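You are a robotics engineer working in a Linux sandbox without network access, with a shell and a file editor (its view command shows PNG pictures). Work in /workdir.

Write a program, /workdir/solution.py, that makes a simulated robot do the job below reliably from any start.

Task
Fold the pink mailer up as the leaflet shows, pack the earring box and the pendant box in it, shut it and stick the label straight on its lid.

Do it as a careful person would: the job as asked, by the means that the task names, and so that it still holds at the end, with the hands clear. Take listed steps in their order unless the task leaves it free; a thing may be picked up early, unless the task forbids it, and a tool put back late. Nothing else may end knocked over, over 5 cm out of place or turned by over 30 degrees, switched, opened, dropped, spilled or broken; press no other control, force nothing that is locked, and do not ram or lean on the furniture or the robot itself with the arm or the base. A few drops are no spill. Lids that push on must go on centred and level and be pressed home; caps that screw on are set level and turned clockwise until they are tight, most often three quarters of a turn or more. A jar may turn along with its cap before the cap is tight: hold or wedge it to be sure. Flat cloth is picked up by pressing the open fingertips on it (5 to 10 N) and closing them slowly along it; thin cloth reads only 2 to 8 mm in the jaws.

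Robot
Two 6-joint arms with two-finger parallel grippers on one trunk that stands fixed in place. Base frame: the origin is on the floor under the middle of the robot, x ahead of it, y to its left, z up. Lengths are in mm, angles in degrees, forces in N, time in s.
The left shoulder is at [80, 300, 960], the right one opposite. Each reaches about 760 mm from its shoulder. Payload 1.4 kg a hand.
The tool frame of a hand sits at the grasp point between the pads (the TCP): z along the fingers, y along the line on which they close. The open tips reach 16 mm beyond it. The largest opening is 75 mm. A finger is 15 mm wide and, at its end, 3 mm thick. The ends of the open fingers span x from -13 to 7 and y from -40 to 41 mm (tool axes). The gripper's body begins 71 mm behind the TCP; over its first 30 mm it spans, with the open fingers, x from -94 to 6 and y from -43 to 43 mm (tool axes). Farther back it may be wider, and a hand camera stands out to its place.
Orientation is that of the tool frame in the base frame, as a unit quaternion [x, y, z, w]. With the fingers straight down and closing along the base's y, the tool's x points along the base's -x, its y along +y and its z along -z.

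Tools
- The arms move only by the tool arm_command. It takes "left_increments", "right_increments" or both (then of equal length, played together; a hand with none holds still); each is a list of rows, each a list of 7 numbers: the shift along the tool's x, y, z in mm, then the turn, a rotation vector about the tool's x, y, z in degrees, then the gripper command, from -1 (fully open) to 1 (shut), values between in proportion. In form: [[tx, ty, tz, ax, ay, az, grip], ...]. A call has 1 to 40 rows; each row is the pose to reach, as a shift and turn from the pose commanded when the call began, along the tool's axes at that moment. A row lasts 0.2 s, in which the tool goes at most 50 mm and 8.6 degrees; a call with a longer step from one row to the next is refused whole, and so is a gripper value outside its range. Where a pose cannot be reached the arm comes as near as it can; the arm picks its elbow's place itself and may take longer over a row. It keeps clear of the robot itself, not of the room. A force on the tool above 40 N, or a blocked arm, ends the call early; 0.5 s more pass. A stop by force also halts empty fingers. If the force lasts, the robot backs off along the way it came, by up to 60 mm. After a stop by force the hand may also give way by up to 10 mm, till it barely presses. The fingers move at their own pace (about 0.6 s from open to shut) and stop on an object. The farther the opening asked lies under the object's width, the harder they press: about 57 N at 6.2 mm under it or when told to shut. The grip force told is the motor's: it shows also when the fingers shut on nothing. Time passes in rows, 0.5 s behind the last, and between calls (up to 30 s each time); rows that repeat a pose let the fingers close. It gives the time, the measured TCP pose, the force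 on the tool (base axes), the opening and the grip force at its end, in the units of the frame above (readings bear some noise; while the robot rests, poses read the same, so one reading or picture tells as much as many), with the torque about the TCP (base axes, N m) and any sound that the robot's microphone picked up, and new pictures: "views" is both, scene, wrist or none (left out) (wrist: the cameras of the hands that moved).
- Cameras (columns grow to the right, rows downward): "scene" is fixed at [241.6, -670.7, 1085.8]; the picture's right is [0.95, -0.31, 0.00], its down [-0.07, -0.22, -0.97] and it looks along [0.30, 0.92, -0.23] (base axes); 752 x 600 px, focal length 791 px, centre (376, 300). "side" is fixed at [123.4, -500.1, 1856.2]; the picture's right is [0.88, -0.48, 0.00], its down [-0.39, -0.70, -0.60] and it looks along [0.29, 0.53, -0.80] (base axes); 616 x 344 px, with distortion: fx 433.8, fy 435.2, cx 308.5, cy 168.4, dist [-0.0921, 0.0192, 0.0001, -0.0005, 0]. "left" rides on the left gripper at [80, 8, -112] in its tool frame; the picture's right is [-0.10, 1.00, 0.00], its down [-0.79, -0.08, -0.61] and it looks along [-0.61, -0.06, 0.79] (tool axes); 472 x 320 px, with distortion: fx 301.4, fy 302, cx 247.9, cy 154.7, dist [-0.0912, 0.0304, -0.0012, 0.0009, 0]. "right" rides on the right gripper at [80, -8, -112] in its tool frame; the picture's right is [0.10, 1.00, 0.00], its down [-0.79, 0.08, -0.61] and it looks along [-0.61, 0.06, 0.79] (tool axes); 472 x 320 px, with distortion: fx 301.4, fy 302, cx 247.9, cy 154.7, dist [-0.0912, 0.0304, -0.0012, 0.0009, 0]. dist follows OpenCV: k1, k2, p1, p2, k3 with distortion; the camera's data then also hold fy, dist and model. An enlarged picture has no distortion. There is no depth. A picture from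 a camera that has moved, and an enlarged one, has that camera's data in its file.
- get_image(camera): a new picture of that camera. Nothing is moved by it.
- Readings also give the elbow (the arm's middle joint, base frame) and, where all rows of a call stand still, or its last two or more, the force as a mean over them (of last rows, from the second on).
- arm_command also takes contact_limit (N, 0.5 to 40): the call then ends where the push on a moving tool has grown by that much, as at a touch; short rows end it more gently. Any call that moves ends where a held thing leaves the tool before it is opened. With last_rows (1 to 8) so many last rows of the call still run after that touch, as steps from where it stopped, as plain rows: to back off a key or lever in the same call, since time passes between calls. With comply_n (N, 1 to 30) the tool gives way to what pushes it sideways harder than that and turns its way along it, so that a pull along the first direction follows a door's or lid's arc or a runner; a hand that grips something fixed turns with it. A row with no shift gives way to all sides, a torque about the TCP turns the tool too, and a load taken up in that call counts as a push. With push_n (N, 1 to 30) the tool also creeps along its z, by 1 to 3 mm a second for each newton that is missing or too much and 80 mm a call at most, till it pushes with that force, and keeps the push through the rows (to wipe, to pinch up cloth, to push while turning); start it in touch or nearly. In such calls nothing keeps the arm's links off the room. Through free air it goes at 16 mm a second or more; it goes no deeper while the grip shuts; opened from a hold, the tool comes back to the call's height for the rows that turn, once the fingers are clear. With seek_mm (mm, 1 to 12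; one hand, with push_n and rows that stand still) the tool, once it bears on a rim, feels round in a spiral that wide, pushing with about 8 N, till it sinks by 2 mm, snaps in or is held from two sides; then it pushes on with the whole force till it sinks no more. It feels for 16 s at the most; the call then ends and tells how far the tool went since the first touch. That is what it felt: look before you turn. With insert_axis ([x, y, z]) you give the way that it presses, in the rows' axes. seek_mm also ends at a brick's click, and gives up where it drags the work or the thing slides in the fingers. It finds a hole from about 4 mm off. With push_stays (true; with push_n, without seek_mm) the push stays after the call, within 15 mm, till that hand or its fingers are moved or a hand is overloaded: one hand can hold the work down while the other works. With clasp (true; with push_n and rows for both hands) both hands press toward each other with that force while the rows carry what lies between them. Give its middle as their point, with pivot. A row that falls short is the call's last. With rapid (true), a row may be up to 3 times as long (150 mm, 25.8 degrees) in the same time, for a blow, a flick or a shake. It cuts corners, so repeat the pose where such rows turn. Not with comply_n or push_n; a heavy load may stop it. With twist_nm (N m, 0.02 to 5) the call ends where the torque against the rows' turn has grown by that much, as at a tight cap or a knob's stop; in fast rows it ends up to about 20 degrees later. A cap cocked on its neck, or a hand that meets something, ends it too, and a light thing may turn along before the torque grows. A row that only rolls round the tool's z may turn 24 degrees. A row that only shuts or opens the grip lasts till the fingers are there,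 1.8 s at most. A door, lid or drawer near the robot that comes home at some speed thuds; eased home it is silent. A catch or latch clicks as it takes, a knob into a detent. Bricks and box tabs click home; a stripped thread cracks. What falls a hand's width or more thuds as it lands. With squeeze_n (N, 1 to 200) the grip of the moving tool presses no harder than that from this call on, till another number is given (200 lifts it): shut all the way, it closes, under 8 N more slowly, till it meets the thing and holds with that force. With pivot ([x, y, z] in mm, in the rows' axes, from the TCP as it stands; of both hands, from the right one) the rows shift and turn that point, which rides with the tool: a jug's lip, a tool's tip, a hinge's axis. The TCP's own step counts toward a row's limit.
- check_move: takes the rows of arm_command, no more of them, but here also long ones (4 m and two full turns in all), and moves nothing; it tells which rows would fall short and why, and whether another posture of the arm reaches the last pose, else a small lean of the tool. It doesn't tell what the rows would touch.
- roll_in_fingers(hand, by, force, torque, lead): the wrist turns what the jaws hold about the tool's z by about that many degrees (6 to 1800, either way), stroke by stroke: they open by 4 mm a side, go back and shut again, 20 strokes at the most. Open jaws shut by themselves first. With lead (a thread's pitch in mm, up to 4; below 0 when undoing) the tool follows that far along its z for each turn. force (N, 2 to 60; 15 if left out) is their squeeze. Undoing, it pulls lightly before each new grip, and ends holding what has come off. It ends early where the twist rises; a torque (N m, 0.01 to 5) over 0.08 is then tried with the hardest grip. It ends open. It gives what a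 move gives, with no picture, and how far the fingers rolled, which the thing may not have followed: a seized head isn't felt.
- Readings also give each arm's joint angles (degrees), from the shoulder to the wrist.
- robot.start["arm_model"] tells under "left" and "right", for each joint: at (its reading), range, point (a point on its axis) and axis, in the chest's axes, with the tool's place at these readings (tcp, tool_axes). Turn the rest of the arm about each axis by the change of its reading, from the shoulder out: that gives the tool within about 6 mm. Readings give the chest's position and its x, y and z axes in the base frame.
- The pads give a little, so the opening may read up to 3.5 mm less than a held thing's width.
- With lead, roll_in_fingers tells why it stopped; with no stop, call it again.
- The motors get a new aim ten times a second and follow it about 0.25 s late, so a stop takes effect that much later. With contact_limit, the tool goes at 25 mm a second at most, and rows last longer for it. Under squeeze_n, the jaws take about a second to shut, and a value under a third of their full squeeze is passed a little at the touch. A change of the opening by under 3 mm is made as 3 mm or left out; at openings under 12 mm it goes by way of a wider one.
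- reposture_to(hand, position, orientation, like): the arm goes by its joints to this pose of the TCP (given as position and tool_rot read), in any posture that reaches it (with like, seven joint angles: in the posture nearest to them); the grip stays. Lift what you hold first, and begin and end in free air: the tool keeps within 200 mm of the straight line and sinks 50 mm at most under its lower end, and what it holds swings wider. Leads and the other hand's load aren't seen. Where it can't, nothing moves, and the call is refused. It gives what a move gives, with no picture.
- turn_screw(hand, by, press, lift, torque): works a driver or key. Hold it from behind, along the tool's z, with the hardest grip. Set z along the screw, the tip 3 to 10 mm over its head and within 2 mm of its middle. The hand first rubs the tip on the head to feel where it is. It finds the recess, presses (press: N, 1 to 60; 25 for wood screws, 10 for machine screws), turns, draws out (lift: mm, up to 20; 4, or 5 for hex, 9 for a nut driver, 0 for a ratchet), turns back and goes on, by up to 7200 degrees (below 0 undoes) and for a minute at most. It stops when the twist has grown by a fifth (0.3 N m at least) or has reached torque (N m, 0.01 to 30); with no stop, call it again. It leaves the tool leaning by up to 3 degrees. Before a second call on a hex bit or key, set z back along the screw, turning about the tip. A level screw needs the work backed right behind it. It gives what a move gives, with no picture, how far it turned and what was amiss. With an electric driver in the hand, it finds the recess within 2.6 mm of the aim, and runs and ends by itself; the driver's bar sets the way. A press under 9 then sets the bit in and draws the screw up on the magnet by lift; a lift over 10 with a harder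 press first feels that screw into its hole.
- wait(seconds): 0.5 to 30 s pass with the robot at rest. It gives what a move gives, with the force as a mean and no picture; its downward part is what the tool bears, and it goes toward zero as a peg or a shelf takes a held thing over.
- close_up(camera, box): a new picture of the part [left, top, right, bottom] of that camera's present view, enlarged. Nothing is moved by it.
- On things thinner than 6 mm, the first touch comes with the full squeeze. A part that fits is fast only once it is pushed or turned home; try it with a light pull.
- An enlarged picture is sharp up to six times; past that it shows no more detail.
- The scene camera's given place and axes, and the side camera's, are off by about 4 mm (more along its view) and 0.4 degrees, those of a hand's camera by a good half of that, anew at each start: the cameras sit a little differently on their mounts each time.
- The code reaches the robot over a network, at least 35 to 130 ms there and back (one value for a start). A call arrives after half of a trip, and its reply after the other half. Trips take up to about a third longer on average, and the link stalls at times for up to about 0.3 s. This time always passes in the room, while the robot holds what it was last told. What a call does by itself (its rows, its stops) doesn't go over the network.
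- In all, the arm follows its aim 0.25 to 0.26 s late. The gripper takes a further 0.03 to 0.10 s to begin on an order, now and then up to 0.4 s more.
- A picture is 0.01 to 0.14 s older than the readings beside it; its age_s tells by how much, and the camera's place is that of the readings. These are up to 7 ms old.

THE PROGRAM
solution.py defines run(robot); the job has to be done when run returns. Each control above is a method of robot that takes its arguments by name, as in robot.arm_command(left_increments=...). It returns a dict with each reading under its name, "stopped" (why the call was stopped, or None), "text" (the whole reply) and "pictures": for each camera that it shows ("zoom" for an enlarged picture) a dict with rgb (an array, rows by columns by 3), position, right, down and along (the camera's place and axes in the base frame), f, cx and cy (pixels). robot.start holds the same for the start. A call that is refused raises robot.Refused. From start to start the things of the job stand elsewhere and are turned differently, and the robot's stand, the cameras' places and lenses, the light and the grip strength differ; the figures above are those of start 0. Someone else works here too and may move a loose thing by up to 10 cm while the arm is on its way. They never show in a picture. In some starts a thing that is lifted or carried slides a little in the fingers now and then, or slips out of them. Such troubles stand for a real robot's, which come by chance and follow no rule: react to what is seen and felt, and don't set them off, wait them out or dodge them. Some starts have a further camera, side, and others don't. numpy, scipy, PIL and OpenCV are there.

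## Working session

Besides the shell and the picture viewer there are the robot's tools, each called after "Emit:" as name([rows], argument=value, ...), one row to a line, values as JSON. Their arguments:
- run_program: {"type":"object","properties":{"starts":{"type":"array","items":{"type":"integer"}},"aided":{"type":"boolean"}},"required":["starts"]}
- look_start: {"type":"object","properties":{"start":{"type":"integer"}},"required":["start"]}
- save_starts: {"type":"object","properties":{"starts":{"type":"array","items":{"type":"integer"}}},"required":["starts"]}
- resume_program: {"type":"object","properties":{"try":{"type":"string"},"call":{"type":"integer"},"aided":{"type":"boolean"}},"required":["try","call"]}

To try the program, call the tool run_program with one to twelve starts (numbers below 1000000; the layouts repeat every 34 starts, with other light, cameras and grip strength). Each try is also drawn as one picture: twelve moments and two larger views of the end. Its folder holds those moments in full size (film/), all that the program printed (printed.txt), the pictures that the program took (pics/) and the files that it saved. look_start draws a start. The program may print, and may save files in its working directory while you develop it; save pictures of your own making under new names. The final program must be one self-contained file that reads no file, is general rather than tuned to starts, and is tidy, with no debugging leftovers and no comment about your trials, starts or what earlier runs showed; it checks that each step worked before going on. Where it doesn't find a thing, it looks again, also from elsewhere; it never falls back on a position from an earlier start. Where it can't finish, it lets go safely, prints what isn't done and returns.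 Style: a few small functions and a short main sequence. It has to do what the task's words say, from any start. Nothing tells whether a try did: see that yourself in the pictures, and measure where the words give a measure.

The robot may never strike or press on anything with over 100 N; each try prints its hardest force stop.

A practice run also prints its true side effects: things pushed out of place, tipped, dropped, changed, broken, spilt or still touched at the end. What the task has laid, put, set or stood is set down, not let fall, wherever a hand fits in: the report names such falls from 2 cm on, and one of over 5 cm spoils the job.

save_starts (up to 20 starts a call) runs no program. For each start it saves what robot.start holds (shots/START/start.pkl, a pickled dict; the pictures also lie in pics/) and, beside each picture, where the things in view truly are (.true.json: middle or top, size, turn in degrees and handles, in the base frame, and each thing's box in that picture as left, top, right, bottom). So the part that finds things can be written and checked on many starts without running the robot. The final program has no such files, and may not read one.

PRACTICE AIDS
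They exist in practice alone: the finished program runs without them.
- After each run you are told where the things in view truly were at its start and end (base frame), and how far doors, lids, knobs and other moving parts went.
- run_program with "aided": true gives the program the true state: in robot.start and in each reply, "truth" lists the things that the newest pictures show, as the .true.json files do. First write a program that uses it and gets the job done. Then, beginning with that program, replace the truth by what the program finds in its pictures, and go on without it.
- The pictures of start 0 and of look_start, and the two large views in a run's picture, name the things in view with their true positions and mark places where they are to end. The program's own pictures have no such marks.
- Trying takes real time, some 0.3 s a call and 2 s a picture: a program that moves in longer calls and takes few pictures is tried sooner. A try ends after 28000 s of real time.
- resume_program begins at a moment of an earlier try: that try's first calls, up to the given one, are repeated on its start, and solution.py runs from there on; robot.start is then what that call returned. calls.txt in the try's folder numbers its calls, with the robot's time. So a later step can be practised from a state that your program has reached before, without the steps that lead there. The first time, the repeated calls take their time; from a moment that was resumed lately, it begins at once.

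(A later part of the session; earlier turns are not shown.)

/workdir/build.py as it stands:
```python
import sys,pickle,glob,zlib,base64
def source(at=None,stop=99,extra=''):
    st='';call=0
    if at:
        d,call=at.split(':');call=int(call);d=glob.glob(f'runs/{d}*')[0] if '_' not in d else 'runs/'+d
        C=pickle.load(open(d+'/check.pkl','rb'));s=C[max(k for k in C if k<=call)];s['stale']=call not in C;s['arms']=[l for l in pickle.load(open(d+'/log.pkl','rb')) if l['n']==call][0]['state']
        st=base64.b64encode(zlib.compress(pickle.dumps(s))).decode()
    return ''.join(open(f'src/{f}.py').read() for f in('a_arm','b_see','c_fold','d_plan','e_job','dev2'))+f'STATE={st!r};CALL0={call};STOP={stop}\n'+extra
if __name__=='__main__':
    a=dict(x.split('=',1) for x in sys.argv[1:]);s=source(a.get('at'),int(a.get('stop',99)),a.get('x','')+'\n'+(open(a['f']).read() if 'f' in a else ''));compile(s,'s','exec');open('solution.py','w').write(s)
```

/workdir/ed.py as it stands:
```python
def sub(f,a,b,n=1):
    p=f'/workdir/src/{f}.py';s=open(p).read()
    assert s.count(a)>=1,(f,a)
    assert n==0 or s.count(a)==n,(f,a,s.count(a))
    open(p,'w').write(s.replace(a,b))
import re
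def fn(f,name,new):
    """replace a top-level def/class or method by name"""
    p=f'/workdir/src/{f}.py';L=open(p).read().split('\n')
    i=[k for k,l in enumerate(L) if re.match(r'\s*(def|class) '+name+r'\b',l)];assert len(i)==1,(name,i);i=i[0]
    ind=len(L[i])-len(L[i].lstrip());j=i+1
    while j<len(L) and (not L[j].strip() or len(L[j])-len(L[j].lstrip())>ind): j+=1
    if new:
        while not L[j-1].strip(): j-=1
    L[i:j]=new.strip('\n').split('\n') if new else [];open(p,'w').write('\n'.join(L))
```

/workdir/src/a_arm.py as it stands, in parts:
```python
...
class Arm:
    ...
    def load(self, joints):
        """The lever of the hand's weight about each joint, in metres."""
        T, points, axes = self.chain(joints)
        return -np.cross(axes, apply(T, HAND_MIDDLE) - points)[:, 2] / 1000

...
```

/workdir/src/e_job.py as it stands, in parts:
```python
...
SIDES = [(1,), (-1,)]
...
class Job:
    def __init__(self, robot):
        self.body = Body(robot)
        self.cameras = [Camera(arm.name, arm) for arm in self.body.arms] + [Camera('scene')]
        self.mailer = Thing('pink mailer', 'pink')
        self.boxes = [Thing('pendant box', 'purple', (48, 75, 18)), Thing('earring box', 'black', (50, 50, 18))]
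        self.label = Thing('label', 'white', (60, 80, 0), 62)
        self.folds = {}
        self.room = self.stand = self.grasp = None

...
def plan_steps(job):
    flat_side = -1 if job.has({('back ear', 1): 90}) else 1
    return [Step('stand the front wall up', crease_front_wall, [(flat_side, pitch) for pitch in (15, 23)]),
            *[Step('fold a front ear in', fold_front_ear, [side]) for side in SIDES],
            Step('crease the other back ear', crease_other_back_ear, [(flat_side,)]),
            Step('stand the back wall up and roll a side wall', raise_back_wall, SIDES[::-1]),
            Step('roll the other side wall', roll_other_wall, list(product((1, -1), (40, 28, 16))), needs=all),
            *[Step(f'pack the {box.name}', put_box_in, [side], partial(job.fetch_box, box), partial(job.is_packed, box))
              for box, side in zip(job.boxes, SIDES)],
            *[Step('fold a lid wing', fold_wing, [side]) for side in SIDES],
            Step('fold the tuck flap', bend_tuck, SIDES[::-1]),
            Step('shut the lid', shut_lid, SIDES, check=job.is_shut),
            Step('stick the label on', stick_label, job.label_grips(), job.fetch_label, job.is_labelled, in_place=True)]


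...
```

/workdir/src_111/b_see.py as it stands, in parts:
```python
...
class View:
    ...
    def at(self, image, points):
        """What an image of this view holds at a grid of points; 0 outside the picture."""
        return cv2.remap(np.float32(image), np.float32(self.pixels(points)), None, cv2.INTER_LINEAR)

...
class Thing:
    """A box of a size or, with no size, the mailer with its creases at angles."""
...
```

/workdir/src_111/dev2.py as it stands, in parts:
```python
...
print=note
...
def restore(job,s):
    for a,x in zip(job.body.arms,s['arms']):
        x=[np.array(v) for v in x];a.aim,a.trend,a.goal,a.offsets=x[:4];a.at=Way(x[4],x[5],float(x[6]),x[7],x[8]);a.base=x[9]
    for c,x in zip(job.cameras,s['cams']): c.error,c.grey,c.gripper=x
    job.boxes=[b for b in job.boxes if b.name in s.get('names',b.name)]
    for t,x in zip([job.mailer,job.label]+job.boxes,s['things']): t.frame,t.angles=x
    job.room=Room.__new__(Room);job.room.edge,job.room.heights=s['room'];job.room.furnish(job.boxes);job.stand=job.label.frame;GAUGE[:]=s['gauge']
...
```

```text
truly, at the end (base frame, mm): pink mailer middle [375.0, 16.0, 741.0], turned -97.0 degrees; earring box middle [379.0, 54.0, 751.0], turned -8.0 degrees; pink mailer inside top [379.0, 15.0, 742.0], turned -97.0 degrees; pendant box middle [377.0, -14.0, 751.0], turned -98.0 degrees; label middle [372.0, -13.0, 798.0], turned -97.0 degrees; daisy clay bead middle [335.0, 370.0, 748.0], turned -90.0 degrees; pink mailer right wall top middle [366.0, -62.0, 799.0], turned to 89.6 degrees (shut 90.0, open 0.0); pink mailer left wall top middle [385.0, 94.0, 799.0], turned to 87.9 degrees (shut 90.0, open 0.0); label stand middle [463.0, -242.0, 771.0], turned -122.0 degrees; pink mailer left front ear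 middle [356.0, 97.0, 769.0], turned to 89.4 degrees (shut 90.0, open 0.0); white clay bead middle [405.0, 370.0, 745.0], turned -90.0 degrees; pink mailer right outer wall middle [365.0, -65.0, 770.0], turned to 89.5 degrees (shut 90.0, open 0.0); pink mailer right front ear middle [337.0, -59.0, 769.0], turned to 89.4 degrees (shut 90.0, open 0.0); pink mailer right inner wall middle [366.0, -59.0, 771.0], turned to 89.7 degrees (shut 90.0, open 0.0); pink mailer right lid wing middle [367.0, -56.0, 775.0], turned to 91.2 degrees (shut 90.0, open 0.0); pink mailer left outer wall middle [385.0, 96.0, 770.0], turned to 89.5 degrees (shut 90.0, open 0.0)
truly, parts that move: pink mailer right outer wall turns from 90 (shut) to 0 (open) degrees: -0 at the start, -0 to 89.7 on the way, 89.5 at the end; pink mailer right wall top turns from 90 (shut) to 0 (open) degrees: -0 at the start, -0 to 100.4 on the way, 89.6 at the end; pink mailer right front ear turns from 90 (shut) to 0 (open) degrees: -0 at the start, -78.5 to 172.1 on the way, 89.4 at the end; pink mailer right back ear turns from 90 (shut) to 0 (open) degrees: 0 at the start, 0 to 172 on the way, 89.5 at the end; pink mailer front wall turns from 90 (shut) to 0 (open) degrees: 0 at the start, 0 to 163.9 on the way, 89.4 at the end; pink mailer right inner wall turns from 90 (shut) to 0 (open) degrees: -0 at the start, -0 to 103 on the way, 89.7 at the end; pink mailer back wall turns from 90 (shut) to 0 (open) degrees: -0 at the start, -0.8 to 91.3 on the way, 90.9 at the end; pink mailer left inner wall turns from 90 (shut) to 0 (open) degrees: -0 at the start, -0 to 103.3 on the way, 91.4 at the end
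420 DONE

start 221: the program ran to its end; ended at 923 s after 357 calls; force stops 0; side effects: none; picture: runs/112_start221/film.png
truly, at the start (base frame, mm): pink mailer middle [463.0, -6.0, 741.0], turned -114.0 degrees; earring box middle [377.0, 197.0, 749.0], turned 133.0 degrees; pink mailer inside top [467.0, -8.0, 742.0], turned -114.0 degrees; pendant box middle [655.0, 124.0, 749.0], turned 138.0 degrees; label middle [551.0, -367.0, 802.0], turned -62.0 degrees; pink mailer left front ear middle [434.0, 118.0, 741.0], turned to -0.0 degrees (shut 90.0, open 0.0); daisy clay bead middle [435.0, 270.0, 748.0], turned -90.0 degrees; pink mailer front wall middle [391.0, 27.0, 741.0], turned to 0.0 degrees (shut 90.0, open 0.0); brass spacer bead middle [435.0, 330.0, 744.0], turned -90.0 degrees; white clay bead middle [505.0, 270.0, 745.0], turned -90.0 degrees; pink mailer left outer wall middle [509.0, 94.0, 741.0], turned to -0.0 degrees (shut 90.0, open 0.0); pink mailer left wall top middle [522.0, 122.0, 741.0], turned to -0.0 degrees (shut 90.0, open 0.0); pink mailer left inner wall middle [534.0, 150.0, 741.0], turned to -0.0 degrees (shut 90.0, open 0.0); pink mailer right inner wall middle [392.0, -163.0, 741.0], turned to -0.0 degrees (shut 90.0, open 0.0); pink mailer right front ear middle [350.0, -66.0, 741.0], turned to -0.0 degrees (shut 90.0, open 0.0); pink mailer right wall top middle [405.0, -135.0, 741.0], turned to -0.0 degrees (shut 90.0, open 0.0)
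truly, at the end (base frame, mm): pink mailer middle [412.0, -23.0, 741.0], turned -74.0 degrees; pink mailer inside top [416.0, -22.0, 742.0], turned -74.0 degrees; pendant box middle [422.0, -51.0, 751.0], turned 103.0 degrees; label middle [422.0, -44.0, 798.0], turned -74.0 degrees; daisy clay bead middle [435.0, 270.0, 748.0], turned -90.0 degrees; pink mailer left wall top middle [391.0, 53.0, 799.0], turned to 88.9 degrees (shut 90.0, open 0.0); brass spacer bead middle [435.0, 330.0, 744.0], turned -90.0 degrees; pink mailer left outer wall middle [390.0, 55.0, 770.0], turned to 89.5 degrees (shut 90.0, open 0.0); pink mailer right front ear middle [405.0, -107.0, 769.0], turned to 89.4 degrees (shut 90.0, open 0.0); pink mailer right wall top middle [433.0, -99.0, 799.0], turned to 89.2 degrees (shut 90.0, open 0.0); pink mailer left front ear middle [363.0, 45.0, 769.0], turned to 89.4 degrees (shut 90.0, open 0.0); pink mailer left inner wall middle [391.0, 50.0, 771.0], turned to 90.4 degrees (shut 90.0, open 0.0); pink mailer left lid wing middle [392.0, 47.0, 775.0], turned to 90.4 degrees (shut 90.0, open 0.0); pink mailer left back ear middle [418.0, 60.0, 768.0], turned to 89.5 degrees (shut 90.0, open 0.0); pink mailer right outer wall middle [434.0, -101.0, 770.0], turned to 89.5 degrees (shut 90.0, open 0.0); pink mailer right lid wing middle [431.0, -93.0, 775.0], turned to 89.0 degrees (shut 90.0, open 0.0)
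truly, parts that move: pink mailer left front ear turns from 90 (shut) to 0 (open) degrees: -0 at the start, -71.8 to 172.1 on the way, 89.4 at the end; pink mailer front wall turns from 90 (shut) to 0 (open) degrees: 0 at the start, 0 to 163.4 on the way, 89.4 at the end; pink mailer left outer wall turns from 90 (shut) to 0 (open) degrees: -0 at the start, -2.1 to 90.4 on the way, 89.5 at the end; pink mailer left wall top turns from 90 (shut) to 0 (open) degrees: -0 at the start, -0.1 to 101 on the way, 88.9 at the end; pink mailer left inner wall turns from 90 (shut) to 0 (open) degrees: -0 at the start, -0 to 104 on the way, 90.4 at the end; pink mailer right inner wall turns from 90 (shut) to 0 (open) degrees: -0 at the start, -0 to 104.8 on the way, 90.1 at the end; pink mailer right front ear turns from 90 (shut) to 0 (open) degrees: -0 at the start, -71.8 to 172.1 on the way, 89.4 at the end; pink mailer right wall top turns from 90 (shut) to 0 (open) degrees: -0 at the start, -0 to 100.8 on the way, 89.2 at the end
357 DONE

start 222: the program ran to its end; ended at 923 s after 352 calls; force stops 0; side effects: none; picture: runs/112_start222/film.png
truly, at the start (base frame, mm): pink mailer middle [473.0, 115.0, 741.0], turned -93.0 degrees; earring box middle [376.0, 347.0, 749.0], turned -171.0 degrees; pink mailer inside top [477.0, 115.0, 742.0], turned -93.0 degrees; pendant box middle [635.0, 308.0, 749.0], turned -42.0 degrees; label middle [506.0, -230.0, 802.0], turned -72.0 degrees; pink mailer left front ear middle [400.0, 220.0, 741.0], turned to -0.0 degrees (shut 90.0, open 0.0); pink mailer front wall middle [393.0, 119.0, 741.0], turned to 0.0 degrees (shut 90.0, open 0.0); pink mailer left wall top middle [480.0, 256.0,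 741.0], turned to -0.0 degrees (shut 90.0, open 0.0); pink mailer left outer wall middle [478.0, 225.0, 741.0], turned to -0.0 degrees (shut 90.0, open 0.0); pink mailer right front ear middle [389.0, 19.0, 741.0], turned to -0.0 degrees (shut 90.0, open 0.0); pink mailer left inner wall middle [482.0, 287.0, 741.0], turned to -0.0 degrees (shut 90.0, open 0.0); daisy clay bead middle [435.0, 420.0, 748.0], turned -90.0 degrees; pink mailer right wall top middle [465.0, -26.0, 741.0], turned to -0.0 degrees (shut 90.0, open 0.0); pink mailer right inner wall middle [464.0, -56.0, 741.0], turned to -0.0 degrees (shut 90.0, open 0.0); pink mailer right outer wall middle [467.0, 5.0, 741.0], turned to -0.0 degrees (shut 90.0, open 0.0); pink mailer left back ear middle [556.0, 212.0, 741.0], turned to 0.0 degrees (shut 90.0, open 0.0)
truly, at the end (base frame, mm): pink mailer middle [405.0, 19.0, 741.0], turned -82.0 degrees; earring box middle [395.0, 56.0, 751.0], turned 98.0 degrees; pink mailer inside top [409.0, 19.0, 742.0], turned -82.0 degrees; pendant box middle [408.0, -12.0, 751.0], turned -85.0 degrees; label middle [411.0, -5.0, 798.0], turned -82.0 degrees; pink mailer left wall top middle [394.0, 97.0, 799.0], turned to 88.3 degrees (shut 90.0, open 0.0); pink mailer right wall top middle [416.0, -59.0, 799.0], turned to 89.5 degrees (shut 90.0, open 0.0); pink mailer right front ear middle [387.0, -63.0, 769.0], turned to 89.4 degrees (shut 90.0, open 0.0); pink mailer left front ear middle [365.0, 92.0, 769.0], turned to 89.4 degrees (shut 90.0, open 0.0); pink mailer left outer wall middle [393.0, 99.0, 770.0], turned to 89.5 degrees (shut 90.0, open 0.0); pink mailer left inner wall middle [394.0, 94.0, 771.0], turned to 91.0 degrees (shut 90.0, open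 0.0); pink mailer left lid wing middle [394.0, 90.0, 775.0], turned to 91.2 degrees (shut 90.0, open 0.0); pink mailer right outer wall middle [416.0, -62.0, 770.0], turned to 89.5 degrees (shut 90.0, open 0.0); pink mailer right lid wing middle [415.0, -54.0, 775.0], turned to 89.0 degrees (shut 90.0, open 0.0); pink mailer left back ear middle [422.0, 100.0, 768.0], turned to 89.5 degrees (shut 90.0, open 0.0); pink mailer right inner wall middle [415.0, -57.0, 771.0], turned to 89.8 degrees (shut 90.0, open 0.0)
truly, parts that move: pink mailer left front ear turns from 90 (shut) to 0 (open) degrees: -0 at the start, -75.7 to 172.1 on the way, 89.4 at the end; pink mailer front wall turns from 90 (shut) to 0 (open) degrees: 0 at the start, 0 to 162.9 on the way, 89.3 at the end; pink mailer left wall top turns from 90 (shut) to 0 (open) degrees: -0 at the start, -0 to 101.5 on the way, 88.3 at the end; pink mailer left outer wall turns from 90 (shut) to 0 (open) degrees: -0 at the start, -0.1 to 90.4 on the way, 89.5 at the end; pink mailer right front ear turns from 90 (shut) to 0 (open) degrees: -0 at the start, -75.7 to 172.1 on the way, 89.4 at the end; pink mailer left inner wall turns from 90 (shut) to 0 (open) degrees: -0 at the start, -0 to 105.3 on the way, 91 at the end; pink mailer right wall top turns from 90 (shut) to 0 (open) degrees: -0 at the start, -0 to 102 on the way, 89.5 at the end; pink mailer right inner wall turns from 90 (shut) to 0 (open) degrees: -0 at the start, -0 to 103.9 on the way, 89.8 at the end
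352 DONE

start 223: the program ran to its end; ended at 933 s after 356 calls; force stops 0; side effects: none; picture: runs/112_start223/film.png
truly, at the start (base frame, mm): pink mailer middle [355.0, -110.0, 741.0], turned -64.0 degrees; earring box middle [425.0, 213.0, 749.0], turned -21.0 degrees; pink mailer inside top [358.0, -108.0, 742.0], turned -64.0 degrees; pendant box middle [552.0, 91.0, 750.0], turned -145.0 degrees; label middle [557.0, -379.0, 802.0], turned -116.0 degrees; pink mailer right front ear middle [328.0, -235.0, 741.0], turned to -0.0 degrees (shut 90.0, open 0.0); pen finial middle [375.0, 400.0, 747.0], turned -90.0 degrees; pink mailer right outer wall middle [403.0, -209.0, 741.0], turned to -0.0 degrees (shut 90.0, open 0.0); pink mailer right wall top middle [416.0, -237.0, 741.0], turned to -0.0 degrees (shut 90.0, open 0.0); pink mailer front wall middle [283.0, -145.0, 741.0], turned to -0.0 degrees (shut 90.0, open 0.0); brass spacer bead middle [375.0, 490.0, 744.0], turned -90.0 degrees; pink mailer right inner wall middle [430.0, -265.0, 741.0], turned to -0.0 degrees (shut 90.0, open 0.0); brass spacer bead middle [385.0, 330.0, 744.0], turned -90.0 degrees; pink mailer right back ear middle [469.0, -167.0, 741.0], turned to 0.0 degrees (shut 90.0, open 0.0); daisy clay bead middle [385.0, 270.0, 748.0], turned -90.0 degrees; marble pen holder middle [485.0, 430.0, 761.0], turned -90.0 degrees
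truly, at the end (base frame, mm): pink mailer middle [407.0, 14.0, 741.0], turned -98.0 degrees; earring box middle [414.0, 49.0, 751.0], turned 82.0 degrees; pink mailer inside top [411.0, 13.0, 742.0], turned -98.0 degrees; pendant box middle [402.0, -20.0, 751.0], turned -103.0 degrees; label middle [406.0, -10.0, 798.0], turned -98.0 degrees; daisy clay bead middle [385.0, 270.0, 748.0], turned -90.0 degrees; brass spacer bead middle [385.0, 330.0, 744.0], turned -90.0 degrees; pink mailer right wall top middle [396.0, -64.0, 799.0], turned to 88.9 degrees (shut 90.0, open 0.0); white clay bead middle [455.0, 270.0, 745.0], turned -90.0 degrees; pink mailer left wall top middle [418.0, 92.0, 799.0], turned to 87.8 degrees (shut 90.0, open 0.0); pen finial middle [375.0, 400.0, 747.0], turned -90.0 degrees; pink clay bead middle [455.0, 330.0, 746.0], turned -90.0 degrees; pink mailer right front ear middle [367.0, -60.0, 769.0], turned to 89.4 degrees (shut 90.0, open 0.0); pink mailer left front ear middle [389.0, 96.0, 769.0], turned to 89.4 degrees (shut 90.0, open 0.0); pink mailer right outer wall middle [396.0, -67.0, 770.0], turned to 89.5 degrees (shut 90.0, open 0.0); pink mailer right inner wall middle [397.0, -61.0, 771.0], turned to 90.4 degrees (shut 90.0, open 0.0)
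truly, parts that move: pink mailer right front ear turns from 90 (shut) to 0 (open) degrees: -0 at the start, -79.1 to 172.1 on the way, 89.4 at the end; pink mailer right outer wall turns from 90 (shut) to 0 (open) degrees: -0 at the start, -0.1 to 89.7 on the way, 89.5 at the end; pink mailer right wall top turns from 90 (shut) to 0 (open) degrees: -0 at the start, -0 to 100.8 on the way, 88.9 at the end; pink mailer front wall turns from 90 (shut) to 0 (open) degrees: -0 at the start, -0 to 164.1 on the way, 89.3 at the end; pink mailer right inner wall turns from 90 (shut) to 0 (open) degrees: -0 at the start, -0 to 101.8 on the way, 90.4 at the end; pink mailer right back ear turns from 90 (shut) to 0 (open) degrees: 0 at the start, 0 to 172 on the way, 89.5 at the end; pink mailer back wall turns from 90 (shut) to 0 (open) degrees: -0 at the start, -1 to 92.2 on the way, 91.1 at the end; pink mailer left lid wing turns from 90 (shut) to 0 (open) degrees: 0 at the start, 0 to 172.1 on the way, 89 at the end
356 DONE
```

```bash
cd /workdir; python ns.py 112 | cut -c1-420; grep -h " label \[" runs/112_*/notes.txt | cut -c1-60 | tr '\n' ';'; echo; grep -h inside runs/112_*/notes.txt | awk '{print $3}' | tr '\n' ' '; cat > en.py <<'EOF'
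"""python en.py RUN : boxes and worst crease at the end"""
import sys,glob,pickle,numpy as np
for d in sorted(glob.glob(f'runs/{sys.argv[1]}_*')):
    T={};at={}
    for l in pickle.load(open(d+'/log.pkl','rb')):
        for t in l.get('truth',[]): T[t['name']]=t
        m=T['pink mailer'];z=np.exp(-1j*np.radians(m['yaw']))
        for t in l.get('truth',[]):
            if t['name'] in('earring box','pendant box'): p=(complex(*t['centre'][:2])-complex(*m['centre'][:2]))*z;at[t['name'][:3]]=(l['n'],round(p.real),round(p.imag),round(t['centre'][2]))
    A=[t['now'] for n,t in T.items() if 'now' in t and 'mailer' in n]
    print(d[5:],at,len(A),min(A),max(A))
EOF
echo; python en.py 112
```

```text
== 112_start212 47 calibrated 0.94 | 255 err [-0.5 2.5 0.3] | 382 DONE
== 112_start213 47 calibrated 0.96 | 207 pack the pendant box: the left fingers stand 37.1 mm apart | 360 DONE
== 112_start214 47 calibrated 0.95 | 63 unreachable left [607. 261. 847.] [5. 65. 32. 70. 104. 43.] -2 | 386 err [0.9 2.7 -0.1] | 386 DONE
== 112_start215 47 calibrated 0.97 | 166 err [2.5 -0.2 -0.9] | 381 DONE
== 112_start216 47 calibrated 0.96 | 268 pack the earring box: the left fingers stand 36.9 mm apart | 391 DONE
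== 112_start217 47 calibrated 0.94 | 371 DONE
== 112_start218 47 calibrated 0.89 | 355 DONE
== 112_start219 47 calibrated 0.96 | 333 stopped in row 5 (right hand): the held thing left the tool; the commanded pose is now | 352 DONE
== 112_start220 47 calibrated 0.95 | 59 put the earring box aside: the left fingers stand 0.0 mm apart | 420 DONE
== 112_start221 47 calibrated 0.96 | 339 stopped in row 5 (right hand): the held thing left the tool; the commanded pose is now | 357 DONE
== 112_start222 47 calibrated 0.95 | 334 stopped in row 6 (right hand): the held thing left the tool; the commanded pose is now | 352 DONE
== 112_start223 47 calibrated 0.95 | 124 err [-2.6 0.8 0.1] | 338 stopped in row 4 (right hand): the held thing left the tool; the commanded pose is now | 356 DONE
382 label [-0.5  1.3  0. ] z798.0  ;360 label [3.  3.7 2. ] z798.0  ;386 label [ 1.9  2.5 -0. ] z798.0  ;381 label [ 5.  -1.8 -2. ] z799.0  ;391 label [ 4.8  2.8 -0. ] z798.0  ;371 label [ 1.1 -4.1  1. ] z798.0  ;355 label [ 1.3 -1.2 -0. ] z798.0  ;352 label [ 4. -4. -1.] z798.0  ;420 label [7.1 0.6 0. ] z798.0  ;357 label [ 0.9  3.8 -0. ] z798.0  ;352 label [ 2.6  2.6 -0. ] z798.0  ;356 label [1.9 2.3 0. ] z798.0  ;
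0.74 0.78 0.68 0.88 0.62 0.84 0.68 0.93 0.68 0.83 0.67 0.76 0.70 0.83 0.70 0.70 0.73 0.77 0.74 0.89 0.66 0.67 0.70 0.83 
112_start212 {'ear': (382, -39, -1, 751), 'pen': (382, 29, 5, 751)} 16 88.1 91.5
112_start213 {'ear': (360, -39, 2, 751), 'pen': (360, 28, 0, 751)} 16 88.1 91.5
112_start214 {'ear': (361, -38, 0, 751), 'pen': (386, 27, -2, 751)} 16 88.1 91.5
112_start215 {'ear': (381, -36, 5, 751), 'pen': (381, 32, 2, 751)} 16 87.7 92.7
112_start216 {'ear': (391, -37, 0, 751), 'pen': (391, 29, -1, 751)} 16 87.9 91.4
112_start217 {'ear': (371, -36, -3, 751), 'pen': (371, 29, -3, 751)} 16 87.5 91.7
112_start218 {'ear': (355, -37, 0, 751), 'pen': (355, 35, 2, 751)} 16 88.4 91.2
112_start219 {'ear': (352, -37, -4, 751), 'pen': (352, 27, -2, 751)} 16 88.1 91.5
112_start220 {'ear': (420, -38, -1, 751), 'pen': (420, 30, 6, 751)} 16 87.9 91.5
112_start221 {'ear': (332, -37, 2, 751), 'pen': (357, 30, 2, 751)} 16 88.1 91.5
112_start222 {'ear': (352, -38, -5, 751), 'pen': (352, 31, -1, 751)} 16 88.2 91.3
112_start223 {'ear': (356, -36, 2, 751), 'pen': (356, 34, 0, 751)} 16 87.8 91.5
```

```bash
cd /workdir && python - <<'EOF'
from ed import *
sub('e_job',"[Thing('pendant box', 'purple', (48, 75, 18)), Thing('earring box', 'black', (50, 50, 18))]","[Thing('earring box', 'black', (50, 50, 18)), Thing('pendant box', 'purple', (48, 75, 18))]")
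sub('e_job',"zip(job.boxes, SIDES)","zip(job.boxes, SIDES[::-1])")
sub('dev2',"job.boxes=[b for b in job.boxes if b.name in s.get('names',b.name)]","job.boxes=[b for n in s['names'] for b in job.boxes if b.name==n]")
EOF
grep -n "boxes" src/e_job.py | cut -c1-150; python build.py x="TRIES=5"
```

```text
32:        self.boxes = [Thing('earring box', 'black', (50, 50, 18)), Thing('pendant box', 'purple', (48, 75, 18))]
59:        for thing in self.boxes + [self.label]:
65:        self.room, self.stand = Room(views, self.mailer, self.boxes, self.label), self.label.frame
188:        self.room.furnish([other for other in self.boxes if other is not box])
235:            self.boxes.remove(box)
236:        self.room.furnish(self.boxes)
306:              for box, side in zip(job.boxes, SIDES[::-1])],
314:    for box in sorted(job.boxes, key=lambda box: job.best_grasp(box)[0]):
316:    job.room.furnish(job.boxes)
324:        job.insist('find the mailer, the boxes and the label', job.survey)
```

Emit:
run_program(starts=[224,225,226,227,228,229,230,231,232,233,204,207], aided=true)

```text
start 224: the program ran to its end; ended at 823 s after 340 calls; force stops 0; side effects: none; picture: runs/113_start224/film.png
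truly, at the start (base frame, mm): pink mailer middle [470.0, -91.0, 741.0], turned -108.0 degrees; earring box middle [510.0, 180.0, 749.0], turned 92.0 degrees; pink mailer inside top [474.0, -92.0, 742.0], turned -108.0 degrees; pendant box middle [641.0, 80.0, 749.0], turned -117.0 degrees; label middle [522.0, -400.0, 802.0], turned -92.0 degrees; pink mailer left front ear middle [428.0, 29.0, 741.0], turned to -0.0 degrees (shut 90.0, open 0.0); pink mailer right front ear middle [364.0, -162.0, 741.0], turned to -0.0 degrees (shut 90.0, open 0.0); pink mailer front wall middle [395.0, -66.0, 741.0], turned to 0.0 degrees (shut 90.0, open 0.0); pink mailer right outer wall middle [435.0, -195.0, 741.0], turned to -0.0 degrees (shut 90.0, open 0.0); pink mailer right wall top middle [425.0, -225.0, 741.0], turned to -0.0 degrees (shut 90.0, open 0.0); pink mailer left wall top middle [515.0, 43.0, 741.0], turned to -0.0 degrees (shut 90.0, open 0.0); pink mailer left outer wall middle [505.0, 13.0, 741.0], turned to -0.0 degrees (shut 90.0, open 0.0); pink mailer left inner wall middle [525.0, 72.0, 741.0], turned to -0.0 degrees (shut 90.0, open 0.0); pink mailer right inner wall middle [416.0, -254.0, 741.0], turned to -0.0 degrees (shut 90.0, open 0.0); daisy clay bead middle [485.0, 270.0, 748.0], turned -90.0 degrees; pink mailer right back ear middle [512.0, -211.0, 741.0], turned to 0.0 degrees (shut 90.0, open 0.0)
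truly, at the end (base frame, mm): pink mailer middle [461.0, 32.0, 772.0], turned -111.0 degrees; earring box middle [413.0, 339.0, 749.0], turned 59.0 degrees; pink mailer inside top [464.0, 30.0, 771.0], turned -111.0 degrees; pendant box middle [393.0, 457.0, 749.0], turned -109.0 degrees; label middle [522.0, -400.0, 802.0], turned -92.0 degrees; pink mailer right inner wall middle [399.0, -129.0, 773.0], turned to 0.6 degrees (shut 90.0, open 0.0); daisy clay bead middle [485.0, 270.0, 748.0], turned -90.0 degrees; pink mailer right wall top middle [410.0, -100.0, 773.0], turned to 0.6 degrees (shut 90.0, open 0.0); pink mailer left inner wall middle [524.0, 192.0, 773.0], turned to -0.0 degrees (shut 90.0, open 0.0); brass spacer bead middle [485.0, 330.0, 744.0], turned -90.0 degrees; pink mailer left wall top middle [513.0, 163.0, 773.0], turned to -0.0 degrees (shut 90.0, open 0.0); pink mailer left front ear middle [484.0, 106.0, 810.0], turned to 90.7 degrees (shut 90.0, open 0.0); pink mailer right outer wall middle [421.0, -71.0, 773.0], turned to 0.6 degrees (shut 90.0, open 0.0); pink mailer left outer wall middle [501.0, 134.0, 772.0], turned to 0.5 degrees (shut 90.0, open 0.0); pink mailer right front ear middle [427.0, -40.0, 810.0], turned to 88.4 degrees (shut 90.0, open 0.0); white clay bead middle [555.0, 270.0, 745.0], turned -90.0 degrees
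truly, parts that move: pink mailer left front ear turns from 90 (shut) to 0 (open) degrees: -0 at the start, -75.2 to 172.1 on the way, 90.7 at the end; pink mailer right front ear turns from 90 (shut) to 0 (open) degrees: -0 at the start, -75.2 to 172.1 on the way, 88.4 at the end; pink mailer front wall turns from 90 (shut) to 0 (open) degrees: 0 at the start, 0 to 162.7 on the way, 92 at the end; pink mailer right outer wall turns from 90 (shut) to 0 (open) degrees: -0 at the start, -0 to 7.6 on the way, 0.6 at the end; pink mailer right wall top turns from 90 (shut) to 0 (open) degrees: -0 at the start, -0 to 1.1 on the way, 0.6 at the end; pink mailer left wall top turns from 90 (shut) to 0 (open) degrees: -0 at the start, -0 to -0 on the way, -0 at the end; pink mailer left outer wall turns from 90 (shut) to 0 (open) degrees: -0 at the start, -0.1 to 0.5 on the way, 0.5 at the end; pink mailer left inner wall turns from 90 (shut) to 0 (open) degrees: -0 at the start, -0 to -0 on the way, -0 at the end
340 GAVE UP stand the back wall up and roll a side wall

start 225: the program ran to its end; ended at 907 s after 352 calls; force stops 0; side effects: none; picture: runs/113_start225/film.png
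truly, at the start (base frame, mm): pink mailer middle [347.0, 28.0, 741.0], turned -65.0 degrees; earring box middle [546.0, 319.0, 749.0], turned 11.0 degrees; pink mailer inside top [351.0, 30.0, 742.0], turned -65.0 degrees; pendant box middle [308.0, 329.0, 749.0], turned -29.0 degrees; label middle [499.0, -162.0, 802.0], turned -113.0 degrees; pink mailer front wall middle [275.0, -5.0, 741.0], turned to 0.0 degrees (shut 90.0, open 0.0); pink mailer right front ear middle [318.0, -96.0, 741.0], turned to -0.0 degrees (shut 90.0, open 0.0); pink mailer right outer wall middle [393.0, -72.0, 741.0], turned to -0.0 degrees (shut 90.0, open 0.0); pink mailer left front ear middle [234.0, 87.0, 741.0], turned to -0.0 degrees (shut 90.0, open 0.0); pink mailer right wall top middle [406.0, -100.0, 741.0], turned to -0.0 degrees (shut 90.0, open 0.0); pink mailer left inner wall middle [276.0, 185.0, 741.0], turned to -0.0 degrees (shut 90.0, open 0.0); pink mailer left wall top middle [289.0, 157.0, 741.0], turned to -0.0 degrees (shut 90.0, open 0.0); pink mailer right inner wall middle [419.0, -128.0, 741.0], turned to -0.0 degrees (shut 90.0, open 0.0); pink mailer left outer wall middle [302.0, 128.0, 741.0], turned to -0.0 degrees (shut 90.0, open 0.0); pink mailer left back ear middle [377.0, 152.0, 741.0], turned to 0.0 degrees (shut 90.0, open 0.0); pink mailer back wall middle [420.0, 62.0, 741.0], turned to -0.0 degrees (shut 90.0, open 0.0)
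truly, at the end (base frame, mm): pink mailer middle [392.0, 23.0, 741.0], turned -94.0 degrees; earring box middle [391.0, 61.0, 751.0], turned -95.0 degrees; pink mailer inside top [396.0, 23.0, 742.0], turned -94.0 degrees; pendant box middle [389.0, -6.0, 751.0], turned -95.0 degrees; label middle [391.0, -2.0, 798.0], turned -94.0 degrees; pink mailer right wall top middle [387.0, -55.0, 799.0], turned to 88.4 degrees (shut 90.0, open 0.0); pink mailer left wall top middle [397.0, 102.0, 799.0], turned to 87.9 degrees (shut 90.0, open 0.0); pink mailer right front ear middle [358.0, -53.0, 769.0], turned to 89.4 degrees (shut 90.0, open 0.0); pink mailer left front ear middle [368.0, 103.0, 769.0], turned to 89.4 degrees (shut 90.0, open 0.0); pink mailer right outer wall middle [387.0, -58.0, 770.0], turned to 89.5 degrees (shut 90.0, open 0.0); pink mailer right inner wall middle [387.0, -53.0, 771.0], turned to 90.9 degrees (shut 90.0, open 0.0); pink mailer right lid wing middle [387.0, -49.0, 775.0], turned to 90.9 degrees (shut 90.0, open 0.0); pink mailer left outer wall middle [397.0, 104.0, 770.0], turned to 89.5 degrees (shut 90.0, open 0.0); black clay slug middle [385.0, -370.0, 747.0], turned -90.0 degrees; pink mailer left lid wing middle [397.0, 96.0, 775.0], turned to 89.0 degrees (shut 90.0, open 0.0); pink mailer left inner wall middle [397.0, 99.0, 771.0], turned to 91.4 degrees (shut 90.0, open 0.0)
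truly, parts that move: pink mailer front wall turns from 90 (shut) to 0 (open) degrees: 0 at the start, 0 to 163.6 on the way, 89.3 at the end; pink mailer right front ear turns from 90 (shut) to 0 (open) degrees: -0 at the start, -77.6 to 172.1 on the way, 89.4 at the end; pink mailer right outer wall turns from 90 (shut) to 0 (open) degrees: -0 at the start, -0.3 to 89.7 on the way, 89.5 at the end; pink mailer left front ear turns from 90 (shut) to 0 (open) degrees: -0 at the start, -77.6 to 172.1 on the way, 89.4 at the end; pink mailer right wall top turns from 90 (shut) to 0 (open) degrees: -0 at the start, -0.1 to 100.8 on the way, 88.4 at the end; pink mailer left inner wall turns from 90 (shut) to 0 (open) degrees: -0 at the start, -0 to 104.9 on the way, 91.4 at the end; pink mailer left wall top turns from 90 (shut) to 0 (open) degrees: -0 at the start, -0 to 102.6 on the way, 87.9 at the end; pink mailer right inner wall turns from 90 (shut) to 0 (open) degrees: -0 at the start, -0.1 to 105 on the way, 90.9 at the end
352 DONE

start 226: the program ran to its end; ended at 934 s after 359 calls; force stops 0; side effects: none; picture: runs/113_start226/film.png
truly, at the start (base frame, mm): pink mailer middle [457.0, 38.0, 741.0], turned -114.0 degrees; earring box middle [399.0, 332.0, 749.0], turned 50.0 degrees; pink mailer inside top [461.0, 36.0, 742.0], turned -114.0 degrees; pendant box middle [689.0, 155.0, 749.0], turned 10.0 degrees; label middle [646.0, -229.0, 802.0], turned -114.0 degrees; pink mailer right inner wall middle [388.0, -120.0, 741.0], turned to -0.0 degrees (shut 90.0, open 0.0); pink mailer right front ear middle [345.0, -23.0, 741.0], turned to -0.0 degrees (shut 90.0, open 0.0); pink mailer right wall top middle [400.0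, -92.0, 741.0], turned to -0.0 degrees (shut 90.0, open 0.0); pink mailer left front ear middle [426.0, 161.0, 741.0], turned to -0.0 degrees (shut 90.0, open 0.0); pink mailer right outer wall middle [413.0, -63.0, 741.0], turned to -0.0 degrees (shut 90.0, open 0.0); pink mailer front wall middle [384.0, 70.0, 741.0], turned to 0.0 degrees (shut 90.0, open 0.0); pink mailer left wall top middle [514.0, 167.0, 741.0], turned to -0.0 degrees (shut 90.0, open 0.0); pink mailer left outer wall middle [501.0, 138.0, 741.0], turned to -0.0 degrees (shut 90.0, open 0.0); pink mailer left inner wall middle [526.0, 195.0, 741.0], turned to -0.0 degrees (shut 90.0, open 0.0); pink mailer right back ear middle [488.0, -86.0, 741.0], turned to 0.0 degrees (shut 90.0, open 0.0); daisy clay bead middle [485.0, 370.0, 748.0], turned -90.0 degrees
truly, at the end (base frame, mm): pink mailer middle [425.0, 12.0, 741.0], turned -100.0 degrees; earring box middle [432.0, 48.0, 751.0], turned 79.0 degrees; pink mailer inside top [429.0, 12.0, 742.0], turned -100.0 degrees; pendant box middle [417.0, -15.0, 751.0], turned 78.0 degrees; label middle [425.0, -10.0, 798.0], turned -100.0 degrees; pink mailer right wall top middle [411.0, -65.0, 799.0], turned to 87.9 degrees (shut 90.0, open 0.0); pink mailer left wall top middle [439.0, 90.0, 799.0], turned to 88.9 degrees (shut 90.0, open 0.0); pink mailer left front ear middle [410.0, 95.0, 769.0], turned to 89.4 degrees (shut 90.0, open 0.0); pink mailer right front ear middle [383.0, -60.0, 769.0], turned to 89.4 degrees (shut 90.0, open 0.0); pink mailer right outer wall middle [411.0, -67.0, 770.0], turned to 89.5 degrees (shut 90.0, open 0.0); pink mailer right inner wall middle [412.0, -62.0, 771.0], turned to 91.4 degrees (shut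 90.0, open 0.0); pink mailer right lid wing middle [412.0, -59.0, 775.0], turned to 91.2 degrees (shut 90.0, open 0.0); pink mailer right back ear middle [439.0, -70.0, 768.0], turned to 89.5 degrees (shut 90.0, open 0.0); pink mailer left outer wall middle [439.0, 92.0, 770.0], turned to 89.5 degrees (shut 90.0, open 0.0); pink mailer left lid wing middle [438.0, 84.0, 775.0], turned to 89.0 degrees (shut 90.0, open 0.0); pink mailer left inner wall middle [438.0, 87.0, 771.0], turned to 90.3 degrees (shut 90.0, open 0.0)
truly, parts that move: pink mailer right inner wall turns from 90 (shut) to 0 (open) degrees: -0 at the start, -0 to 105.7 on the way, 91.4 at the end; pink mailer right front ear turns from 90 (shut) to 0 (open) degrees: -0 at the start, -75.8 to 172.1 on the way, 89.4 at the end; pink mailer right wall top turns from 90 (shut) to 0 (open) degrees: -0 at the start, -0 to 100.5 on the way, 87.9 at the end; pink mailer left front ear turns from 90 (shut) to 0 (open) degrees: -0 at the start, -75.8 to 172.1 on the way, 89.4 at the end; pink mailer right outer wall turns from 90 (shut) to 0 (open) degrees: -0 at the start, -1 to 89.7 on the way, 89.5 at the end; pink mailer front wall turns from 90 (shut) to 0 (open) degrees: 0 at the start, 0 to 164.7 on the way, 89.3 at the end; pink mailer left wall top turns from 90 (shut) to 0 (open) degrees: -0 at the start, -0 to 100.5 on the way, 88.9 at the end; pink mailer left outer wall turns from 90 (shut) to 0 (open) degrees: -0 at the start, -0.3 to 90.3 on the way, 89.5 at the end
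359 DONE

start 227: the program ran to its end; ended at 957 s after 377 calls; force stops 0; side effects: none; picture: runs/113_start227/film.png
truly, at the start (base frame, mm): pink mailer middle [297.0, -32.0, 741.0], turned -77.0 degrees; earring box middle [383.0, 261.0, 749.0], turned -177.0 degrees; pink mailer inside top [301.0, -31.0, 742.0], turned -77.0 degrees; pendant box middle [493.0, 202.0, 749.0], turned 30.0 degrees; label middle [532.0, -274.0, 802.0], turned -51.0 degrees; pink mailer right wall top middle [329.0, -169.0, 741.0], turned to -0.0 degrees (shut 90.0, open 0.0); pink mailer right inner wall middle [336.0, -199.0, 741.0], turned to -0.0 degrees (shut 90.0, open 0.0); pink mailer right outer wall middle [322.0, -139.0, 741.0], turned to -0.0 degrees (shut 90.0, open 0.0); pink mailer right back ear middle [396.0, -112.0, 741.0], turned to 0.0 degrees (shut 90.0, open 0.0); pink mailer right front ear middle [244.0, -148.0, 741.0], turned to -0.0 degrees (shut 90.0, open 0.0); pink mailer right lid wing middle [474.0, -86.0, 741.0], turned to 0.0 degrees (shut 90.0, open 0.0); pink mailer back wall middle [375.0, -13.0, 741.0], turned to -0.0 degrees (shut 90.0, open 0.0); pen finial middle [325.0, 500.0, 747.0], turned -90.0 degrees; brass spacer bead middle [335.0, 430.0, 744.0], turned -90.0 degrees; label stand middle [533.0, -273.0, 771.0], turned -51.0 degrees; pink mailer front wall middle [219.0, -50.0, 741.0], turned to 0.0 degrees (shut 90.0, open 0.0)
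truly, at the end (base frame, mm): pink mailer middle [387.0, -71.0, 741.0], turned -78.0 degrees; earring box middle [379.0, -34.0, 751.0], turned 102.0 degrees; pink mailer inside top [391.0, -70.0, 742.0], turned -78.0 degrees; pendant box middle [394.0, -98.0, 751.0], turned 101.0 degrees; label middle [392.0, -92.0, 798.0], turned -78.0 degrees; black clay slug middle [335.0, -420.0, 747.0], turned -90.0 degrees; pink mailer left wall top middle [371.0, 6.0, 799.0], turned to 88.6 degrees (shut 90.0, open 0.0); purple clay slug middle [405.0, -425.0, 747.0], turned -90.0 degrees; pink mailer right wall top middle [404.0, -148.0, 799.0], turned to 88.0 degrees (shut 90.0, open 0.0); pink mailer right front ear middle [375.0, -154.0, 769.0], turned to 89.4 degrees (shut 90.0, open 0.0); pink mailer left outer wall middle [371.0, 9.0, 770.0], turned to 89.5 degrees (shut 90.0, open 0.0); pink mailer left front ear middle [343.0, 0.0, 769.0], turned to 89.4 degrees (shut 90.0, open 0.0); pink mailer left inner wall middle [372.0, 3.0, 771.0], turned to 90.7 degrees (shut 90.0, open 0.0); pink mailer left lid wing middle [372.0, 0.0, 775.0], turned to 90.4 degrees (shut 90.0, open 0.0); pink mailer left back ear middle [399.0, 12.0, 768.0], turned to 89.5 degrees (shut 90.0, open 0.0); pink mailer right outer wall middle [404.0, -150.0, 770.0], turned to 89.5 degrees (shut 90.0, open 0.0)
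truly, parts that move: pink mailer right wall top turns from 90 (shut) to 0 (open) degrees: -0 at the start, -0 to 100.6 on the way, 88 at the end; pink mailer right inner wall turns from 90 (shut) to 0 (open) degrees: -0 at the start, -0 to 104 on the way, 91.2 at the end; pink mailer right outer wall turns from 90 (shut) to 0 (open) degrees: -0 at the start, -0.1 to 89.7 on the way, 89.5 at the end; pink mailer right back ear turns from 90 (shut) to 0 (open) degrees: 0 at the start, 0 to 172 on the way, 89.5 at the end; pink mailer right front ear turns from 90 (shut) to 0 (open) degrees: -0 at the start, -76.9 to 172.1 on the way, 89.4 at the end; pink mailer right lid wing turns from 90 (shut) to 0 (open) degrees: 0 at the start, 0 to 172.1 on the way, 89 at the end; pink mailer back wall turns from 90 (shut) to 0 (open) degrees: -0 at the start, -1.2 to 92.2 on the way, 91.1 at the end; pink mailer front wall turns from 90 (shut) to 0 (open) degrees: 0 at the start, 0 to 163.3 on the way, 89.3 at the end
377 DONE

start 228: the program ran to its end; ended at 1021 s after 400 calls; force stops 0; side effects: none; picture: runs/113_start228/film.png
truly, at the start (base frame, mm): pink mailer middle [486.0, -43.0, 741.0], turned 42.0 degrees; earring box middle [556.0, 199.0, 749.0], turned 174.0 degrees; pink mailer inside top [483.0, -40.0, 742.0], turned 42.0 degrees; pendant box middle [409.0, 251.0, 749.0], turned -147.0 degrees; label middle [465.0, -301.0, 802.0], turned -50.0 degrees; pink mailer tuck flap middle [330.0, 132.0, 741.0], turned to -0.0 degrees (shut 90.0, open 0.0); pink mailer lid middle [380.0, 76.0, 741.0], turned to -0.0 degrees (shut 90.0, open 0.0); pink mailer left inner wall middle [358.0, -157.0, 741.0], turned to -0.0 degrees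 (shut 90.0, open 0.0); pink mailer left back ear middle [359.0, -51.0, 741.0], turned to 0.0 degrees (shut 90.0, open 0.0); pink mailer left wall top middle [381.0, -137.0, 741.0], turned to -0.0 degrees (shut 90.0, open 0.0); pink mailer left outer wall middle [404.0, -116.0, 741.0], turned to -0.0 degrees (shut 90.0, open 0.0); pink mailer left lid wing middle [309.0, 14.0, 741.0], turned to 0.0 degrees (shut 90.0, open 0.0); pink mailer right lid wing middle [449.0, 139.0, 741.0], turned to 0.0 degrees (shut 90.0, open 0.0); pink mailer back wall middle [433.0, 17.0, 741.0], turned to -0.0 degrees (shut 90.0, open 0.0); daisy clay bead middle [335.0, 320.0, 748.0], turned -90.0 degrees; pink mailer left front ear middle [463.0, -168.0, 741.0], turned to -0.0 degrees (shut 90.0, open 0.0)
truly, at the end (base frame, mm): pink mailer middle [388.0, -22.0, 741.0], turned -77.0 degrees; earring box middle [384.0, 15.0, 751.0], turned 103.0 degrees; pink mailer inside top [392.0, -21.0, 742.0], turned -77.0 degrees; pendant box middle [397.0, -48.0, 751.0], turned -79.0 degrees; label middle [392.0, -45.0, 798.0], turned -76.0 degrees; daisy clay bead middle [335.0, 320.0, 748.0], turned -90.0 degrees; pink mailer left wall top middle [370.0, 55.0, 799.0], turned to 88.7 degrees (shut 90.0, open 0.0); white clay bead middle [405.0, 320.0, 745.0], turned -90.0 degrees; label stand middle [466.0, -299.0, 771.0], turned -50.0 degrees; pink mailer right wall top middle [407.0, -98.0, 799.0], turned to 89.5 degrees (shut 90.0, open 0.0); pink mailer right front ear middle [378.0, -105.0, 769.0], turned to 89.4 degrees (shut 90.0, open 0.0); pink mailer left outer wall middle [369.0, 57.0, 770.0], turned to 89.5 degrees (shut 90.0, open 0.0); pink mailer left front ear middle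 [342.0, 48.0, 769.0], turned to 89.4 degrees (shut 90.0, open 0.0); pink mailer left inner wall middle [370.0, 52.0, 771.0], turned to 90.6 degrees (shut 90.0, open 0.0); pink mailer left lid wing middle [371.0, 48.0, 775.0], turned to 90.7 degrees (shut 90.0, open 0.0); pink mailer left back ear middle [397.0, 61.0, 768.0], turned to 89.5 degrees (shut 90.0, open 0.0)
truly, parts that move: pink mailer tuck flap turns from 90 (shut) to 0 (open) degrees: -0 at the start, -1 to 128.1 on the way, 88.1 at the end; pink mailer lid turns from 90 (shut) to 0 (open) degrees: -0 at the start, -34.2 to 91.5 on the way, 91.5 at the end; pink mailer left inner wall turns from 90 (shut) to 0 (open) degrees: -0 at the start, -0 to 105.2 on the way, 90.6 at the end; pink mailer left back ear turns from 90 (shut) to 0 (open) degrees: 0 at the start, -0.6 to 172 on the way, 89.5 at the end; pink mailer left wall top turns from 90 (shut) to 0 (open) degrees: -0 at the start, -0 to 102.9 on the way, 88.7 at the end; pink mailer left outer wall turns from 90 (shut) to 0 (open) degrees: -0 at the start, -0.1 to 90.4 on the way, 89.5 at the end; pink mailer left lid wing turns from 90 (shut) to 0 (open) degrees: 0 at the start, 0 to 172 on the way, 90.7 at the end; pink mailer right lid wing turns from 90 (shut) to 0 (open) degrees: 0 at the start, 0 to 172.1 on the way, 89 at the end
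400 DONE

start 229: the program ran to its end; ended at 966 s after 368 calls; force stops 0; side effects: none; picture: runs/113_start229/film.png
truly, at the start (base frame, mm): pink mailer middle [483.0, 71.0, 741.0], turned -99.0 degrees; earring box middle [491.0, 302.0, 750.0], turned -65.0 degrees; pink mailer inside top [487.0, 71.0, 742.0], turned -99.0 degrees; pendant box middle [603.0, 193.0, 750.0], turned -32.0 degrees; label middle [470.0, -285.0, 802.0], turned -112.0 degrees; pink mailer right front ear middle [391.0, -16.0, 741.0], turned to -0.0 degrees (shut 90.0, open 0.0); pink mailer right inner wall middle [457.0, -98.0, 741.0], turned to -0.0 degrees (shut 90.0, open 0.0); pink mailer right wall top middle [462.0, -68.0, 741.0], turned to -0.0 degrees (shut 90.0, open 0.0); pink mailer left front ear middle [421.0, 183.0, 741.0], turned to -0.0 degrees (shut 90.0, open 0.0); pink mailer right outer wall middle [466.0, -37.0, 741.0], turned to -0.0 degrees (shut 90.0, open 0.0); pink mailer front wall middle [405.0, 84.0, 741.0], turned to 0.0 degrees (shut 90.0, open 0.0); pink mailer left wall top middle [505.0, 211.0, 741.0], turned to -0.0 degrees (shut 90.0, open 0.0); pink mailer left inner wall middle [510.0, 241.0, 741.0], turned to -0.0 degrees (shut 90.0, open 0.0); pink mailer left outer wall middle [500.0, 180.0, 741.0], turned to -0.0 degrees (shut 90.0, open 0.0); label stand middle [472.0, -286.0, 771.0], turned -112.0 degrees; daisy clay bead middle [485.0, 370.0, 748.0], turned -90.0 degrees
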